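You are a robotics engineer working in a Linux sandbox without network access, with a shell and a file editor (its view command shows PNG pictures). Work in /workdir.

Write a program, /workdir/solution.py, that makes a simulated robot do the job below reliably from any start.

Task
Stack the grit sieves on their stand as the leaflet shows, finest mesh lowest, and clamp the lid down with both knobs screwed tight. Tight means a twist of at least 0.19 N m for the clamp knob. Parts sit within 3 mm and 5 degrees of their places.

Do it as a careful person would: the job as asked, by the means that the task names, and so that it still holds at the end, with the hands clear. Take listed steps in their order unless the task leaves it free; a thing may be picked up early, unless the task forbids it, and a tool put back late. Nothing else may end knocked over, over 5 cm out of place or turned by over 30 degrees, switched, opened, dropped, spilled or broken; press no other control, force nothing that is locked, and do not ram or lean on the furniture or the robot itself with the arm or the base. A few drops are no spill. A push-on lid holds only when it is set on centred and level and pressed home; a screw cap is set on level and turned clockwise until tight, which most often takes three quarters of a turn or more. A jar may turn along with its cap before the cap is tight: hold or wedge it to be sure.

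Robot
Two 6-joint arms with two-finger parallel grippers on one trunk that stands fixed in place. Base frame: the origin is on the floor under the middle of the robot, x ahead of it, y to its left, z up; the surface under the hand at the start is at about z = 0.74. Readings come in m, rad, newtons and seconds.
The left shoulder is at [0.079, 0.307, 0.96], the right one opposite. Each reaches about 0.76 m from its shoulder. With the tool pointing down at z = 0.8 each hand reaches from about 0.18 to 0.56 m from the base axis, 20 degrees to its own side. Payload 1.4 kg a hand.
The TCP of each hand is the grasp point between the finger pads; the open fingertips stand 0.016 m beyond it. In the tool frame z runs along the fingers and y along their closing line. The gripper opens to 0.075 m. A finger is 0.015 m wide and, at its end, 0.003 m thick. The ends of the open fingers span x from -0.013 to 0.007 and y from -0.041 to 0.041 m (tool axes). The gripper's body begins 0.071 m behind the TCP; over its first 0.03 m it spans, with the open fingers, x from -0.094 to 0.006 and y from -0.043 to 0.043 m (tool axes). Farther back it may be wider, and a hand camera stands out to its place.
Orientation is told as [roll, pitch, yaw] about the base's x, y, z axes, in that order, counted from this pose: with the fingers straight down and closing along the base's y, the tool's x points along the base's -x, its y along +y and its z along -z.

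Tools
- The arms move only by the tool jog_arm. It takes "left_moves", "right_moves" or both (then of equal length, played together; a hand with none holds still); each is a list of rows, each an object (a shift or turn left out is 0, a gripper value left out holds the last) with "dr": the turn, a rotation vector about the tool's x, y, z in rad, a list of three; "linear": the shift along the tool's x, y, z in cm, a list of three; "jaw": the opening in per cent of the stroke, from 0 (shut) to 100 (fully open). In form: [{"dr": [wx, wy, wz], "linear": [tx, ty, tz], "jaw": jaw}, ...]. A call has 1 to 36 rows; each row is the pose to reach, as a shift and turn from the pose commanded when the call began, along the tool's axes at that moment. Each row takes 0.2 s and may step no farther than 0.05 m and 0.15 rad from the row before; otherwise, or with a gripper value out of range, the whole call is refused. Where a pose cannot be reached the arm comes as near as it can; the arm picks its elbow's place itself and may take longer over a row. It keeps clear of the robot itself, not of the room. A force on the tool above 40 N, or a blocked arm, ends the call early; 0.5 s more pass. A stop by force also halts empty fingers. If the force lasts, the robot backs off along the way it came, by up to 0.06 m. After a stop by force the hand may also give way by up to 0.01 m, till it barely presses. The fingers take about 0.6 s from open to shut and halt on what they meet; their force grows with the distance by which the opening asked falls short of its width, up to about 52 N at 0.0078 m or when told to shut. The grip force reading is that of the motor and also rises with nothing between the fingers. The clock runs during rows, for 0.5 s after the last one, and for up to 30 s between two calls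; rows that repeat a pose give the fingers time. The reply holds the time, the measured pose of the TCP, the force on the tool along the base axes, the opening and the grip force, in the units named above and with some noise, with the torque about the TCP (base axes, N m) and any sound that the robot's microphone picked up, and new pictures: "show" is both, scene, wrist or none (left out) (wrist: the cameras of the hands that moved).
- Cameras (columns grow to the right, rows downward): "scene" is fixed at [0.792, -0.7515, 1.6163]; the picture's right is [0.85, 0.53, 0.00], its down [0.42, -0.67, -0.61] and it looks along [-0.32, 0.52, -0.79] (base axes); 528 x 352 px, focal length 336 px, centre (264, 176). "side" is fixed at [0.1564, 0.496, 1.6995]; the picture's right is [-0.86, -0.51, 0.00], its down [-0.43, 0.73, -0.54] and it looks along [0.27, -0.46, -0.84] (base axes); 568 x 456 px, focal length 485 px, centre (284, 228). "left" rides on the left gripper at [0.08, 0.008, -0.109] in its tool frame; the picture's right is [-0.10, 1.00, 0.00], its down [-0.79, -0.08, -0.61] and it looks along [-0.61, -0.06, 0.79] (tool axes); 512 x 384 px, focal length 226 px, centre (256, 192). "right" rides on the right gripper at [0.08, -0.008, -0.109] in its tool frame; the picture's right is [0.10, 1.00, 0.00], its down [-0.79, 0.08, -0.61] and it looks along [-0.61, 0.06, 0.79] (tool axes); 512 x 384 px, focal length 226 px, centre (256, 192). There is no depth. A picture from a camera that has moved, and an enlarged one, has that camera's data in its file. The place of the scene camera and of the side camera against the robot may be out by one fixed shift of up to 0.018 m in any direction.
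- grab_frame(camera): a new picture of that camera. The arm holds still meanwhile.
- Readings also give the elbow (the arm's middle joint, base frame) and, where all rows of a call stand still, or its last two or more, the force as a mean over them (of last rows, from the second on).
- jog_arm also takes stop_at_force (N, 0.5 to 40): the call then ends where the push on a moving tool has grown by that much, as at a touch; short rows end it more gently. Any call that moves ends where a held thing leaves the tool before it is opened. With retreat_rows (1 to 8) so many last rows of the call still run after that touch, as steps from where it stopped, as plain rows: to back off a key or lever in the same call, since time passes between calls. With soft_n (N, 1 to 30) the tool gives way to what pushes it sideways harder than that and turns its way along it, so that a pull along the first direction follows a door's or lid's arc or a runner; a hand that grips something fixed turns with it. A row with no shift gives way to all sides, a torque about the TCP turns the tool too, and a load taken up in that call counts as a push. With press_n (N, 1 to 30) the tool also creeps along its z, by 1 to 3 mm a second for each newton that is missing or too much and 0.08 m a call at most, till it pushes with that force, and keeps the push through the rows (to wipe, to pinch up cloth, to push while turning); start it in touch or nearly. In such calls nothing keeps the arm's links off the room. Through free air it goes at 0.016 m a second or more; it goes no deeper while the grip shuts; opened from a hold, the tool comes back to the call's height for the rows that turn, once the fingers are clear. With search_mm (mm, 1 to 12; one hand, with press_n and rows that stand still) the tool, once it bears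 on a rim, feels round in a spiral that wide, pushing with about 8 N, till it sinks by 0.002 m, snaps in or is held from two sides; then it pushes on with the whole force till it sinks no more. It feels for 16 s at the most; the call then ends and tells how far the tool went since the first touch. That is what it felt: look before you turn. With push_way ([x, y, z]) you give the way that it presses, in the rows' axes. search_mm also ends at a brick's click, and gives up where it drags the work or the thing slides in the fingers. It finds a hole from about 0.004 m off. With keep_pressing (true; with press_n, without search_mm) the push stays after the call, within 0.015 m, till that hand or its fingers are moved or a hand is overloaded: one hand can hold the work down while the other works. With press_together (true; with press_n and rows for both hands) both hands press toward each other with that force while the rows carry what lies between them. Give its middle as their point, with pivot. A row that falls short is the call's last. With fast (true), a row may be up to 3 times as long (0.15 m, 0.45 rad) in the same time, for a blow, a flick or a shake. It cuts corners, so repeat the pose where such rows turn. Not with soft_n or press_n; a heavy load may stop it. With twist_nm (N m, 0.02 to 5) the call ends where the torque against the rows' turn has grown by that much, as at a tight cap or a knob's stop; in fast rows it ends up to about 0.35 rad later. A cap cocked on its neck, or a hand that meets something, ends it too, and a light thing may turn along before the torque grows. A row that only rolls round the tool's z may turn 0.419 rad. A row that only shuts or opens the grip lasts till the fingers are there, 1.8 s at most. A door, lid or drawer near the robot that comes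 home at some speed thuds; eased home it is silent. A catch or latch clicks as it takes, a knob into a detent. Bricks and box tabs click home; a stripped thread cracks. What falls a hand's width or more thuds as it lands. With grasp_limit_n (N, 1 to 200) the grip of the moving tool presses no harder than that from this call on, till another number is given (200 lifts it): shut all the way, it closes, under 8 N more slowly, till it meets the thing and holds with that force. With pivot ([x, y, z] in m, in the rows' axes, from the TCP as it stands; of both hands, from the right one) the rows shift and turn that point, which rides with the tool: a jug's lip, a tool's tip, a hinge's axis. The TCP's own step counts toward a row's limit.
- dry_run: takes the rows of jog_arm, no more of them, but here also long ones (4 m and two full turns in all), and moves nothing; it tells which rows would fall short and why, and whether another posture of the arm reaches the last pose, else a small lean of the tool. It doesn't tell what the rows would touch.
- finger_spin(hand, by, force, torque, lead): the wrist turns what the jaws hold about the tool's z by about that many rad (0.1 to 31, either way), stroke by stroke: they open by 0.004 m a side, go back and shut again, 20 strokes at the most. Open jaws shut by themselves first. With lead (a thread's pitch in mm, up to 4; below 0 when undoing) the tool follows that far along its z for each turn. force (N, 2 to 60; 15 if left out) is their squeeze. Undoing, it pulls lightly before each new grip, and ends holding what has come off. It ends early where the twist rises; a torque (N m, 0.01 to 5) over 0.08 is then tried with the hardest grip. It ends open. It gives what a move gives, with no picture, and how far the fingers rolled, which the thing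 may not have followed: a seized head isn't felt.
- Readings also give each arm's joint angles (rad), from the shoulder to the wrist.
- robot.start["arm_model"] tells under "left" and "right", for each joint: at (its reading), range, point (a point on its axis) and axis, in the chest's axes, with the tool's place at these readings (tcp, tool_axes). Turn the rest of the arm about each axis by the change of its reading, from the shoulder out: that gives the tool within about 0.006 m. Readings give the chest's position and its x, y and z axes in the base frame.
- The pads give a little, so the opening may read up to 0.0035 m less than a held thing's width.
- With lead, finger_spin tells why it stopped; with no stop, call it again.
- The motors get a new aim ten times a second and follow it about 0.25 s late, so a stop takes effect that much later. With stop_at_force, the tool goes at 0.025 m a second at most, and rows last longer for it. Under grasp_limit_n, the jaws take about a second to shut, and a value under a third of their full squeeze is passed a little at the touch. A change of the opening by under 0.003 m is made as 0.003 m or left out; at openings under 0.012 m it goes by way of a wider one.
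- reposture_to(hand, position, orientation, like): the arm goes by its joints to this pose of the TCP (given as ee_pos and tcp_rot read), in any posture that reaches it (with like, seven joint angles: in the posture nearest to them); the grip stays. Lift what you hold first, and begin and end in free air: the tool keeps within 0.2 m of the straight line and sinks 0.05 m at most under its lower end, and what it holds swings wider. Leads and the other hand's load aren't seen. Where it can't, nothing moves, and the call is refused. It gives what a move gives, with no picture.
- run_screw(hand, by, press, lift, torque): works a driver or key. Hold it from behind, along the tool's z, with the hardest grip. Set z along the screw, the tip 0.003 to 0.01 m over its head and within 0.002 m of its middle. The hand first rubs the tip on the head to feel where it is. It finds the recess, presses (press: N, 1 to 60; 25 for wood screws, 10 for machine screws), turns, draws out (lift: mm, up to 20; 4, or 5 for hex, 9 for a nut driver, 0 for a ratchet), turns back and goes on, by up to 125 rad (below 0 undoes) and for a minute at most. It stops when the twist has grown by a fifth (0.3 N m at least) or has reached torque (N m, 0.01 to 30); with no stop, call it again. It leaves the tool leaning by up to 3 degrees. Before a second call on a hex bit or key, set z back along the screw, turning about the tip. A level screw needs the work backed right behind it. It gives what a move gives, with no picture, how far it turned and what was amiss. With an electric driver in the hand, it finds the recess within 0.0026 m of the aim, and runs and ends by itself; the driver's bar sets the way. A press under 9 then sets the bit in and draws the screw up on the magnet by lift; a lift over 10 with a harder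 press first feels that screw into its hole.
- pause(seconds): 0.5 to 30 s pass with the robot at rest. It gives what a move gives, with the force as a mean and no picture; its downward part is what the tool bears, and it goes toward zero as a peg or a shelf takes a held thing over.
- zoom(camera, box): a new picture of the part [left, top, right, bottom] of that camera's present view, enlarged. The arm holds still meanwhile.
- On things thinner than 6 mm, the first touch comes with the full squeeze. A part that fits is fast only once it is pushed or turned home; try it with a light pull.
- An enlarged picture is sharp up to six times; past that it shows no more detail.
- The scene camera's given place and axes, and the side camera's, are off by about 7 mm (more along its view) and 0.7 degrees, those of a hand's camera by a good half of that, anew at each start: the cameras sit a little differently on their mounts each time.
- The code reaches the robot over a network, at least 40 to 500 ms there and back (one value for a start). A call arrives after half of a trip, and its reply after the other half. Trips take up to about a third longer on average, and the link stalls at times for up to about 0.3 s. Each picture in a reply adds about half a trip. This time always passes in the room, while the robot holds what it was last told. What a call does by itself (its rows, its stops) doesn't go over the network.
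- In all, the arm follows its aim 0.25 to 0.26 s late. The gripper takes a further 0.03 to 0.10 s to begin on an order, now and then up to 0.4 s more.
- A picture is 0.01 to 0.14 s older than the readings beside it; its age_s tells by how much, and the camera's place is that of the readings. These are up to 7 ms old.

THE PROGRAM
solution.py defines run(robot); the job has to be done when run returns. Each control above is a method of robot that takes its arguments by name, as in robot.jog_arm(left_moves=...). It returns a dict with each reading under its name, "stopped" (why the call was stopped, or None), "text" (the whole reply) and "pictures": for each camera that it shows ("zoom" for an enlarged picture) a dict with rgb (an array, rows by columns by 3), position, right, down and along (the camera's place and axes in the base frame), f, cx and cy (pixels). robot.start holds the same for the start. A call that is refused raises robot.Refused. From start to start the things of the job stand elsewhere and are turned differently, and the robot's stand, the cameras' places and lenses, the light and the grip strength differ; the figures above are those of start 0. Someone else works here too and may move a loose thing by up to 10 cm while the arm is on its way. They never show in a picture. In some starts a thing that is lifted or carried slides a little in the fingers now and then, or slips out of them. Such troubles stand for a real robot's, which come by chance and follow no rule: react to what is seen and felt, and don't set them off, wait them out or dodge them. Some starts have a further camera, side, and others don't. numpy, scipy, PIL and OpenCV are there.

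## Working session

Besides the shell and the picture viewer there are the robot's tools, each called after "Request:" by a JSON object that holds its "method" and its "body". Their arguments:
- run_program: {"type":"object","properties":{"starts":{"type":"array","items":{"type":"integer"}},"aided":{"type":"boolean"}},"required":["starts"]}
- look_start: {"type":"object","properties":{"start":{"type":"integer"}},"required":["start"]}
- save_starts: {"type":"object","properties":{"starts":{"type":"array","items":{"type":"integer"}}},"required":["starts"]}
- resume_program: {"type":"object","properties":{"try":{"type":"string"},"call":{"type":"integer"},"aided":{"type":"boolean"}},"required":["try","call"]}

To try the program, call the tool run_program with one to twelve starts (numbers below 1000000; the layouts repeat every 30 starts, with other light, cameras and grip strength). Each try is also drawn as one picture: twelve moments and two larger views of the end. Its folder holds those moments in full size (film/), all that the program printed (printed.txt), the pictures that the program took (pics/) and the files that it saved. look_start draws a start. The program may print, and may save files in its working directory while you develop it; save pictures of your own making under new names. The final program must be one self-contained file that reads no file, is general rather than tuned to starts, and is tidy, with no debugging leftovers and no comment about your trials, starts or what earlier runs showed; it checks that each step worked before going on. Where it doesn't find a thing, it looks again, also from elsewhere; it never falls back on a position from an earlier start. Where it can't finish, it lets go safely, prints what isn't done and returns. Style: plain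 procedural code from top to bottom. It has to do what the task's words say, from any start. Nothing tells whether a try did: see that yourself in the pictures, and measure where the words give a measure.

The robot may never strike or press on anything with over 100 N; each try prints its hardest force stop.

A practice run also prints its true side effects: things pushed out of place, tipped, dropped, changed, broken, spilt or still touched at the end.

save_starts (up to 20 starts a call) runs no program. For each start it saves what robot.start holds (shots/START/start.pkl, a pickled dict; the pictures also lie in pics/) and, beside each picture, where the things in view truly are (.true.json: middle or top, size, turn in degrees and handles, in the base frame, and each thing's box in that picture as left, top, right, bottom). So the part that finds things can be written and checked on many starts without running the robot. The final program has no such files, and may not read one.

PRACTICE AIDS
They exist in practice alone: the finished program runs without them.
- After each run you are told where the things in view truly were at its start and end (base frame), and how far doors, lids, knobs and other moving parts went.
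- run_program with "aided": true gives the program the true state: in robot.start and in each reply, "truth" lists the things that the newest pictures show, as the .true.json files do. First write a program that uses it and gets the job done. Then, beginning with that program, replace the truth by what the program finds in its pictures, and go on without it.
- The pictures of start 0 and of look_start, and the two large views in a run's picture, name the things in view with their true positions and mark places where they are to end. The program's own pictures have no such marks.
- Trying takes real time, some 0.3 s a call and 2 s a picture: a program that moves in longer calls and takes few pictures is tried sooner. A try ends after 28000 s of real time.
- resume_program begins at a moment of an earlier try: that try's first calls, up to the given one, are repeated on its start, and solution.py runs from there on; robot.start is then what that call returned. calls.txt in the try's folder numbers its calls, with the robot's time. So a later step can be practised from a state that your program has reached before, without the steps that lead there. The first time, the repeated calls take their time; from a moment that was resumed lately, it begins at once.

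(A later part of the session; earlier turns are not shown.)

View /tmp/m.png

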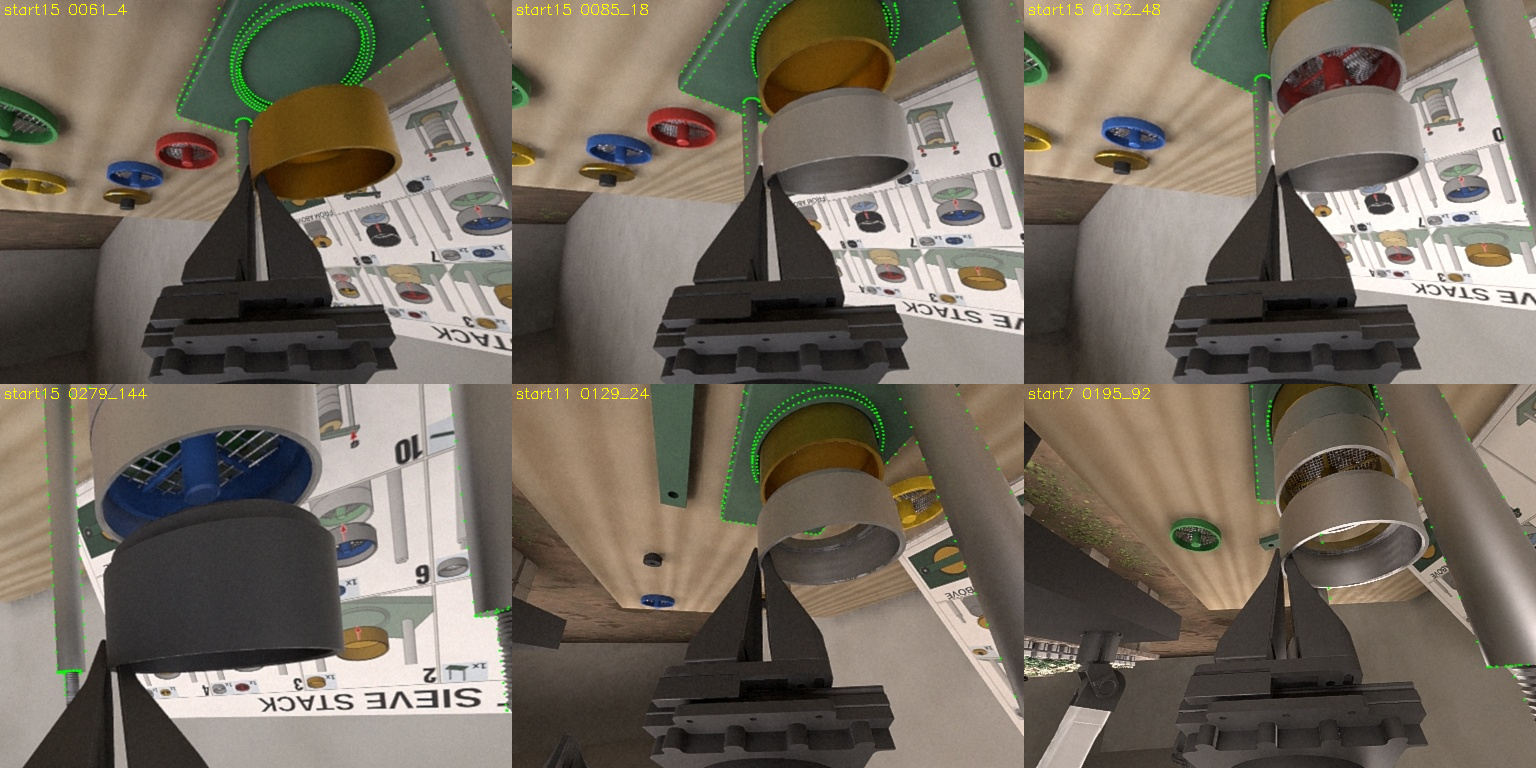

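```bash
cd /workdir/dev; wc -l src/*.py; cat src/10_kin.py src/20_shapes.py src/30_vision.py
```

```text
  183 src/10_kin.py
   57 src/20_shapes.py
  208 src/30_vision.py
  220 src/40_find.py
  289 src/50_plan.py
  131 src/60_move.py
  123 src/70_survey.py
  233 src/80_handle.py
   99 src/90_tighten.py
   36 src/95_run.py
 1579 total
from itertools import product
from types import SimpleNamespace as Record

import cv2
import numpy as np
from scipy import ndimage
from scipy.linalg import block_diag
from scipy.spatial.transform import Rotation

TABLE = 0.74
UP = np.array([0.0, 0.0, 1.0])


# ---------------------------------------------------------------- poses

def rot(axis, angle):
    """Rotation matrices about a coordinate axis, for one angle or an array of them."""
    R = np.zeros(np.shape(angle) + (3, 3))
    i, j = (axis + 1) % 3, (axis + 2) % 3
    R[..., axis, axis] = 1
    R[..., i, i] = R[..., j, j] = np.cos(angle)
    R[..., j, i] = np.sin(angle)
    R[..., i, j] = -R[..., j, i]
    return R


def expm(v):
    return Rotation.from_rotvec(v).as_matrix()


def logm(R):
    return Rotation.from_matrix(R).as_rotvec()


def pose(R, p):
    T = np.zeros(np.broadcast_shapes(np.shape(R)[:-2], np.shape(p)[:-1]) + (4, 4))
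    T[..., :3, :3], T[..., :3, 3], T[..., 3, 3] = R, p, 1
    return T


def inv(T):
    return np.linalg.inv(T)


def carry(T, points):
    return points @ T[:3, :3].T + T[:3, 3]


def shifted(T, shift):
    return pose(T[..., :3, :3], T[..., :3, 3] + shift)


def nudged(T, step, pivot):
    """T turned by step[3:] about the pivot and shifted by step[:3]."""
    turn = expm(step[3:])
    return pose(turn @ T[:3, :3], pivot + turn @ (T[:3, 3] - pivot) + step[:3])


def upright(x, y, z=TABLE, yaw=0.0):
    return pose(rot(2, yaw), [x, y, z])


def yaw_of(T):
    return np.arctan2(T[1, 0], T[0, 0])


def tilt_of(T):
    return np.arccos(np.clip(T[2, 2], -1, 1))


# ---------------------------------------------------------------- the arms

DOWN = np.diag([-1.0, 1.0, -1.0])
Q_LOW = np.array([-2.0, -1.535, 0.035, -1.535, 0.035, -2.059])
Q_HIGH = np.array([2.0, 2.059, 3.054, 1.535, 3.106, 2.059])
UPPER, FORE, FORE_BEND, WRIST = 0.264, np.hypot(0.06, 0.245), np.arctan2(0.06, 0.245), 0.074
TCP_OFFSET = np.array([0.044, 0.0, 0.1663])
SAG = np.array([0.0058, 0.0045, 0.007])
PLAY, STROKE = 0.0026, 0.075
# An arm's errors: six joint offsets, shift and turn of its mount, shift and turn of its camera.
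USUAL_ERROR = -0.014 * np.eye(18)[10]
ERROR_SD = np.array([0.01] * 3 + [0.03] * 3 + [0.004] * 3 + [0.005, 0.006, 0.002] + [0.0005] * 3 + [0.006] * 3)


def tool_rotation(yaw, pitch):
    """Fingers closing level, leaning by `pitch` from straight down toward the heading `yaw`."""
    return rot(2, yaw) @ rot(1, -np.asarray(pitch)) @ DOWN


def links(side, q):
    """Frames of the upper arm, forearm, wrist and tool on the arm's mount, for one set of joint angles or many."""
    R1 = rot(2, side * q[..., 0])
    R2 = R1 @ rot(1, q[..., 1])
    R3 = R2 @ rot(1, q[..., 2])
    R4 = R3 @ rot(1, q[..., 3])
    R6 = R4 @ rot(0, side * (q[..., 4] - np.pi / 2)) @ rot(2, side * q[..., 5])
    shoulder = 0.02 * R1[..., 0]
    elbow = shoulder + UPPER * R2[..., 2]
    wrist = elbow + R3 @ [-0.06, 0, 0.245]
    return pose(R2, shoulder), pose(R3, elbow), pose(R4, wrist), pose(R6, wrist + WRIST * R4[..., 2] + R6 @ TCP_OFFSET)


def joints(side, T):
    """Elbow-up joint angles for tool poses on the arm's mount."""
    R = T[..., :3, :3]
    hub = T[..., :3, 3] - R @ TCP_OFFSET
    heading = np.arctan2(hub[..., 1], hub[..., 0])
    M = rot(2, -heading) @ R
    swing = -np.arcsin(np.clip(M[..., 1, 2], -1, 1))
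    pitch = np.arctan2(M[..., 0, 2], M[..., 2, 2]) % (2 * np.pi)
    roll = np.arctan2(M[..., 1, 0], M[..., 1, 1])
    r = np.hypot(hub[..., 0], hub[..., 1]) - 0.02 - WRIST * np.sin(pitch)
    z = hub[..., 2] - WRIST * np.cos(pitch)
    bend = np.arccos(np.clip((r * r + z * z - UPPER ** 2 - FORE ** 2) / (2 * UPPER * FORE), -1, 1))
    lift = np.arctan2(r, z) - np.arctan2(FORE * np.sin(bend), UPPER + FORE * np.cos(bend))
    bend = bend + FORE_BEND
    return np.stack([side * heading, lift, bend, pitch - lift - bend, side * swing + np.pi / 2, side * roll], -1)


def joint_room(q):
    """How far joint angles are from the nearest limit or a stretched elbow; below 0 is out of reach."""
    return np.minimum(np.minimum(q - Q_LOW, Q_HIGH - q).min(-1), (q[..., 2] - FORE_BEND - 0.2) / 2)


def mount(side, error=np.zeros(18)):
    return pose(expm(error[9:12]), error[6:9] + [0.06, -0.3 * side, 0.96])


def give(q, error, play):
    """How far the links stand from what their motors read."""
    offset = np.zeros(q.shape) + error[:6]
    offset[..., 0] += play
    offset[..., 1:4] += SAG * np.sin(np.cumsum(q[..., 1:4], -1))
    return offset


def true_links(arm, q):
    return [mount(arm.side, arm.error) @ T for T in links(arm.side, q + give(q, arm.error, arm.play))]


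def tool_pose(arm):
    return true_links(arm, arm.q)[3]


def held_pose(arm):
    return tool_pose(arm) @ inv(arm.hold)


def camera_poses(arm, q, play, error):
    tool = mount(arm.side, error) @ links(arm.side, q + give(q, error, play))[3]
    return tool @ pose(expm(error[15:]), error[12:15]) @ arm.eye


def motor_angles(arm, T):
    """The joint readings that bring the true tool to the poses T."""
    q = joints(arm.side, inv(mount(arm.side, arm.error)) @ T)
    return q - give(q, arm.error, arm.play)


def read_pose(reply, hand):
    return pose(Rotation.from_euler('xyz', reply[hand + '_tcp_rot']).as_matrix() @ DOWN, reply[hand + '_ee_pos'])


def picture_pose(picture):
    return pose(Rotation.from_matrix(np.array([picture['right'], picture['down'], picture['along']]).T).as_matrix(),
                picture['position'])


def new_arm(start, hand, side):
    """`lens` is the hand camera as it is given, `eye` its measured pose on the tool, `hold` the tool's pose on a held part."""
    tool, picture = read_pose(start, hand), start['pictures'][hand]
    lens = Record(T=inv(tool) @ picture_pose(picture), f=picture['f'], centre=np.array([picture['cx'], picture['cy']]),
                  size=2 * np.array([picture['cx'], picture['cy']]))
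    return Record(hand=hand, side=side, q=joints(side, inv(mount(side)) @ tool), error=USUAL_ERROR, play=0.0,
                  lens=lens, eye=lens.T, width=STROKE, parked=False, part=None, hold=None)


def reading_pose(arm, q):
    return mount(arm.side) @ links(arm.side, q)[3]


def note_angles(arm, q):
    arm.play, arm.q = np.clip(arm.play - (q[0] - arm.q[0]), -PLAY, PLAY), q


# ---------------------------------------------------------------- the shapes of things

def turned(*profile, at=0.0):
    """A solid of revolution from its closed (radius, height) profile in mm, outer side going up."""
    return Record(at=np.array([at, 0.0, 0.0]), profile=np.array(profile, float) / 1000)


def polyline(*points):
    return list(zip(np.array(points[:-1]) / 1000, np.array(points[1:]) / 1000))


def circle(radius, z, count=40):
    a = (np.arange(count) + 0.5) * 2 * np.pi / count
    return np.c_[radius * np.cos(a), radius * np.sin(a), np.full(count, z)]


def new_shape(height, radius, solids=(), lines=(), box=None, skin=None, middle=None):
    """`lines` are straight edges, `box` hides what is behind it, and at `skin` the colour is read."""
    return Record(height=height, radius=radius, solids=solids, lines=lines, box=box, skin=skin, round=not lines,
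                  middle=UP * (0.8 * height if middle is None else middle))


def slab(x, y, top):
    edges = [line for z in (0, top) for line in polyline((x, y, z), (-x, y, z), (-x, -y, z), (x, -y, z), (x, y, z))]
    return {'lines': edges, 'box': np.array([[-x, -y, 0], [x, y, top]]) / 1000}


POST, SHOULDER, STUD_TOP, BASE, SPIGOT = 0.078, 0.221, 0.246, 0.016, 0.008
FOOT = (37.5, 0), (38.4, 1.2), (38.4, 8), (42, 8)
SHAPES = {
    'pan': new_shape(0.034, 0.042, [turned((0, 0), (41, 0), (42, 1), (42, 34), (40.2, 34), (39.2, 33), (39.2, 4), (0, 4))],
                     skin=circle(0.0391, 0.022)),
    'frame': new_shape(0.036, 0.042, [turned(*FOOT, (42, 36), (40.2, 36), (39.2, 35), (39.2, 8), (33, 8), (33, 7.5),
                                             (35.5, 7.5), (35.5, 0))], skin=circle(0.0391, 0.024)),
    'collar': new_shape(0.044, 0.042, [turned(*FOOT, (42, 44), (40.2, 44), (39.2, 43), (39.2, 8.2), (35.3, 8.2), (35.3, 0))],
                        skin=circle(0.0391, 0.03)),
    'insert': new_shape(0.024, 0.0385, [turned((38.5, 0), (38.5, 12.5), (35, 12.5), (35, 0)),
                                        turned((0, 2), (7, 2), (7, 23), (6, 24), (0, 24))],
                        skin=np.vstack([circle(0.0368, 0.0125), circle(0.003, 0.024, 10)]), middle=0.014),
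    'lid': new_shape(0.03, 0.042, [turned((0, 0), *FOOT, (42, 10.5), (41, 11.5), (13, 11.5), (13, 29), (12, 30), (0, 30))],
                     skin=circle(0.028, 0.0115), middle=0.015),
    'knob': new_shape(0.015, 0.013, [turned((8, 0), (8, 5), (12.8, 5), (12.8, 15), (4.2, 15), (4.2, 0))],
                      skin=circle(0.0085, 0.015)),
    'bar': new_shape(0.012, 0.095, [turned((4.75, 12), (0, 12), at=x) for x in (-POST, POST)], **slab(95, 12, 12),
                     skin=circle(0.006, 0.012) * [10, 1, 1]),
    'stand': new_shape(STUD_TOP, 0.1, [turned((48, 16), (48, 23), (44.6, 23), (42.6, 21), (42.6, 16))]
                       + [turned((0, 16), (7.5, 16), (7.5, 221), (4, 221), (4, 245), (3, 246), (0, 246), at=x)
                          for x in (-POST, POST)], **slab(100, 60, 16), skin=circle(0.054, BASE), middle=0.05),
    'point': new_shape(0.0, 0.0),
    'leaflet': new_shape(0.265, 0.21, middle=0.03,
                         lines=polyline((0, 210, 265), (-96, 210, 0), (-96, -210, 0), (0, -210, 265)))}
OPEN_FINGERS = new_shape(0.016, 0.04, middle=0.0, lines=[
    line for s in (-1, 1) for line in polyline(
        (-28.3, 37.5 * s, -10), (-7.7, 37.5 * s, 16), (4.2, 37.5 * s, 16), (4.8, 40.1 * s, 16), (5.2, 44.7 * s, -11.9),
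        (5.1, 55 * s, -36.4))])


# ---------------------------------------------------------------- fitting a shape to a picture

def blocked(shape, points, eye):
    """Which of the points the shape hides from the eye (all in the shape's frame)."""
    ray = eye - points
    ray /= np.linalg.norm(ray, axis=1)[:, None]
    hit = np.zeros(len(points), bool)
    with np.errstate(all='ignore'):
        for solid in shape.solids:
            p = points - solid.at
            a, b, c = (ray[:, :2] ** 2).sum(1), (p[:, :2] * ray[:, :2]).sum(1), (p[:, :2] ** 2).sum(1)
            for (r0, z0), (r1, z1) in zip(solid.profile, np.roll(solid.profile, -1, 0)):
                if z0 == z1:
                    t = (z0 - p[:, 2]) / ray[:, 2]
                    r = np.sqrt(a * t * t + 2 * b * t + c)
                    hit |= (t > 4e-4) & (r > min(r0, r1)) & (r < max(r0, r1))
                elif r0 or r1:
                    k = (r1 - r0) / (z1 - z0)
                    m, n = r0 + k * (p[:, 2] - z0), k * ray[:, 2]
                    qa, qb, qc = a - n * n, b - m * n, c - m * m
                    root = np.sqrt(qb * qb - qa * qc)
                    for t in ((-qb - root) / qa, (-qb + root) / qa):
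                        z = p[:, 2] + t * ray[:, 2]
                        hit |= (t > 4e-4) & (z > min(z0, z1)) & (z < max(z0, z1))
        if shape.box is not None:
            t = (shape.box[:, None] - points) / ray
            hit |= t.max(0).min(1) > np.maximum(t.min(0).max(1), 0) + 4e-4
    return hit


def outline(shape, eye, spacing):
    """Points and directions of the edges of a shape that are seen from the eye; short edges get extra points."""
    points, ways, lines = [], [], list(shape.lines)
    for solid in shape.solids:
        e = eye - solid.at
        for (r, z), (r1, z1) in zip(solid.profile, np.roll(solid.profile, -1, 0)):
            if r > 0:
                ring = circle(r, z, max(24, int(2 * np.pi * r / spacing)))
                points.append(solid.at + ring)
                ways.append(np.cross(UP, ring) / r)
            if r == r1 and z1 > z and 0 < r < np.hypot(*e[:2]):
                for a in np.arctan2(e[1], e[0]) + np.array([-1, 1]) * np.arccos(r / np.hypot(*e[:2])):
                    foot = solid.at + [r * np.cos(a), r * np.sin(a), z]
                    lines.append((foot, foot + UP * (z1 - z)))
    for a, b in lines:
        length = np.linalg.norm(b - a)
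        count = max(2, int(min(length, np.sqrt(0.03 * length)) / spacing))
        points.append(a + np.outer((np.arange(count) + 0.5) / count, b - a))
        ways.append(np.tile((b - a) / length, (count, 1)))
    points, ways = np.vstack(points), np.vstack(ways)
    seen = ~blocked(shape, points, eye)
    return points[seen], ways[seen]


def pixels(view, points):
    """Picture coordinates of points given in the camera's frame."""
    return points[..., :2] / np.maximum(points[..., 2:], 1e-3) * view.f + view.centre


def sample(image, uv):
    uv = uv.astype(np.float32)
    return cv2.remap(image, uv[..., 0], uv[..., 1], cv2.INTER_LINEAR, borderMode=cv2.BORDER_CONSTANT)


def gradients(rgb):
    """Colour gradients against the local brightness."""
    smooth = cv2.GaussianBlur(rgb, (0, 0), 0.7)
    level = cv2.GaussianBlur(smooth, (0, 0), 8) + 25
    return [cv2.Scharr(smooth, cv2.CV_32F, i, 1 - i) / 32 / level for i in (1, 0)]


def edge_field(gx, gy, grain):
    """Thin edges as vectors of twice their angle, so that dark-to-light equals light-to-dark."""
    xx, yy, xy = (gx * gx).sum(2), (gy * gy).sum(2), (gx * gy).sum(2)
    size, angle = xx + yy, 0.5 * np.arctan2(2 * xy, xx - yy)
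    grid = np.dstack(np.meshgrid(np.arange(gx.shape[1]), np.arange(gx.shape[0])))
    step = np.dstack([np.cos(angle), np.sin(angle)])
    crest = (size >= sample(size, grid + step)) & (size >= sample(size, grid - step))
    return (np.dstack([xx - yy, 2 * xy]) * (crest / (size + (5 * grain) ** 2))[..., None]).astype(np.float32)


def make_view(picture):
    rgb = np.asarray(picture['rgb'], np.float32)
    gx, gy = gradients(rgb)
    grain = float(np.clip(np.sqrt(np.percentile((gx * gx + gy * gy).sum(2), 35)), 0.003, 0.02))
    return Record(rgb=rgb, f=picture['f'], centre=np.array([picture['cx'], picture['cy']]) - 0.5, gx=gx, gy=gy, grain=grain,
                  field=edge_field(gx, gy, grain), free=np.pad(np.ones(np.array(rgb.shape[:2]) - 4, np.float32), 2))


def hide_gripper(view, tool, opening):
    """Mark the gripper's own pixels as not free; `tool` is its pose in the camera's frame."""
    tip = [(x, y, 16) for x in (-8, 5) for y in (0, 2.6)]
    waist = [(x, y, -12) for x in (-30, 5.2) for y in (0, 7.2)]
    root = [(x, y, -58) for x in (-70, 5.2) for y in (0, 27)]
    rail = [(x, y, z) for x in (-94, 8) for y in (-46, 46) for z in (-55, -100)]
    pieces = [(np.array(piece) / 1000 + [0, opening / 2, 0]) * [1, s, 1] for piece in (tip + waist, waist + root) for s in (-1, 1)]
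    pad = 0.0015 * np.vstack([np.eye(3), -np.eye(3)])
    for piece in pieces + [np.array(rail) / 1000]:
        uv = pixels(view, carry(tool, (piece[:, None] + pad).reshape(-1, 3)))
        cv2.fillConvexPoly(view.free, cv2.convexHull(np.round(uv).astype(np.int32)), 0)


def in_sight(view, points, covers):
    """Which points of the camera's frame are in the picture and not behind the gripper or a (shape, pose) of `covers`."""
    keep = (points[:, 2] > 0.03) & (sample(view.free, pixels(view, points)[None])[0] > 0.99)
    for shape, T in covers:
        keep &= ~blocked(shape, carry(inv(T), points), inv(T)[:3, 3])
    return keep


def seen_edges(view, shape, T, covers):
    """Visible edge points of a shape at T in the camera's frame, their picture normals, and their share of all."""
    eye = inv(T)[:3, 3]
    points, ways = outline(shape, eye, 4 * np.linalg.norm(eye - shape.middle) / view.f)
    points, ways = carry(T, points), ways @ T[:3, :3].T
    keep = in_sight(view, points, covers)
    along = pixels(view, points + 1e-4 * ways) - pixels(view, points)
    normals = along[:, ::-1] * [1, -1] / np.maximum(np.linalg.norm(along, axis=1), 1e-9)[:, None]
    return points[keep], normals[keep], keep.mean()


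def slopes(view, points, normals, pivot):
    """How many pixels each edge moves across itself for a shift and for a turn about the pivot."""
    slope = np.c_[normals, -(normals * points[:, :2]).sum(1) / points[:, 2]] * view.f / points[:, 2:]
    return np.c_[slope, np.cross(points - pivot, slope)]


def sweep(view, points, normals, steps, pivot, blur):
    """How well the edge points match the picture after each step of shift and turn."""
    pick = np.linspace(0, len(points) - 1, min(len(points), 200)).astype(int)
    nx, ny = normals[pick].T
    points = (points[pick] - pivot) @ expm(-steps[:, 3:]) + (pivot + steps[:, None, :3])
    found = sample(cv2.GaussianBlur(view.field * view.free[..., None], (0, 0), blur) * (2.5 * blur), pixels(view, points))
    return np.clip(found[..., 0] * (nx * nx - ny * ny) + found[..., 1] * 2 * nx * ny, -0.3, 0.9).mean(1)


def crests(view, uv, normals, reach):
    """Offsets and strengths of the picture's edges across each model edge."""
    steps = np.arange(-reach, reach + 0.1, 0.5)
    line = uv[:, None] + normals[:, None] * steps[None, :, None]
    along = normals[:, None, ::-1] * [1, -1]
    gx, gy = (sum(sample(g, line + k * along) for k in (-1.5, 0, 1.5)) / 3 for g in (view.gx, view.gy))
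    nx, ny = normals[:, 0, None, None], normals[:, 1, None, None]
    across, aslant = np.linalg.norm(gx * nx + gy * ny, axis=2), np.linalg.norm(gx * ny - gy * nx, axis=2)
    a, b, c = across[:, :-2], across[:, 1:-1], across[:, 2:]
    around = (np.roll(across, 5, 1) + np.roll(across, -5, 1))[:, 1:-1] / 2
    power = np.maximum(b - 1.5 * aslant[:, 1:-1] - 0.4 * np.minimum(around, b), 0)
    strength = ((b > a) & (b >= c)) * power ** 2 / (power ** 2 + (2.5 * view.grain) ** 2)
    offset = steps[1:-1] + 0.25 * np.clip((a - c) / np.minimum(a - 2 * b + c, -1e-9), -2, 2)
    best = np.argsort(-strength, axis=1)[:, :6]
    return np.take_along_axis(offset, best, 1), np.take_along_axis(strength, best, 1)


def refine(view, shape, T, guess, prior, covers):
    """Pull the shape's edges onto the picture's, from T; `prior` weighs the distance from `guess`."""
    for reach, widths, tries in ((9, (1.2, 0.9, 0.7), 60), (4, (0.8, 0.6, 0.5, 0.5), 1)):
        points, normals, share = seen_edges(view, shape, T, covers)
        if len(points) < 15:
            return None
        offset, strength = crests(view, pixels(view, points), normals, reach)
        pivot = carry(T, shape.middle)
        J = slopes(view, points, normals, pivot)
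        bias = np.r_[pivot - carry(guess, shape.middle), logm(T[:3, :3] @ guess[:3, :3].T)]
        spread = np.linalg.cholesky(inv(J.T @ J / len(J) / 1.3 ** 2 + prior))
        steps = np.random.default_rng(1).normal(size=(tries, 6)) @ spread.T
        steps[0] = 0
        for i, width in enumerate(np.repeat(widths, 3)):
            miss = offset[None] - (steps @ J.T)[..., None]
            vote = strength * np.exp(-0.5 * (miss / width) ** 2)
            score = vote.max(2).mean(1)
            merit = score - 0.004 * (((bias + steps) @ prior) * (bias + steps)).sum(1)
            if i in (3, 6):
                keep = np.argsort(-merit)[:8]
                steps, miss, vote = steps[keep], miss[keep], vote[keep]
            vote *= min(1.0, 60 / len(J)) / width ** 2 / (vote.sum(2, keepdims=True) + 0.15)
            info = (J.T[None] * vote.sum(2)[:, None]) @ J
            pull = (vote * miss).sum(2) @ J - (bias + steps) @ prior
            steps = steps + np.linalg.solve(info + prior, pull[..., None])[..., 0]
        best = np.argmax(merit)
        T = nudged(T, steps[best], pivot)
    return Record(T=T, score=score[best], merit=merit[best], info=info[best], share=share, f=view.f)


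def locate(view, shape, guess, across, along, turn, covers=(), slides=np.zeros((0, 6))):
    """The best fit of a shape near its guessed pose in the camera's frame, or None.

    The guess is good to `across` and `along` the line of sight and to the angle `turn`. Three `slides`, each a shift
    and a turn about the shape's middle, tell in what further ways it may be off.
    """
    points, normals, _ = seen_edges(view, shape, guess, covers)
    if len(points) < 15:
        return None
    middle = carry(guess, shape.middle)
    ray = middle / np.linalg.norm(middle)
    right = np.cross([0, 1, 0], ray) / np.hypot(ray[0], ray[2])
    ways = np.vstack([slides, block_diag([across * right, across * np.cross(ray, right), along * ray], turn * np.eye(3))])
    reach = np.percentile(abs(slopes(view, points, normals, middle) @ ways[:3].T), 90, axis=0) + 0.1
    spacing = max(2, np.cbrt(np.prod(5 * reach + 2) / 12000))
    grid = np.stack(np.meshgrid(*[np.arange(-int(2.5 / s), int(2.5 / s) + 1) * s for s in np.maximum(spacing / reach, 0.1)],
                                indexing='ij'), -1)
    steps = grid.reshape(-1, 3) @ ways[:3]
    match = sweep(view, points, normals, steps, middle, 0.7 * spacing).reshape(grid.shape[:3])
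    tops = np.flatnonzero((match == ndimage.maximum_filter(match, 3)) & (match >= 0.6 * match.max()))
    fits = [refine(view, shape, nudged(guess, steps[i], middle), guess, inv(ways.T @ ways), covers)
            for i in tops[np.argsort(-match.ravel()[tops])[:3]]]
    return max(filter(None, fits), key=lambda fit: fit.merit, default=None)
```

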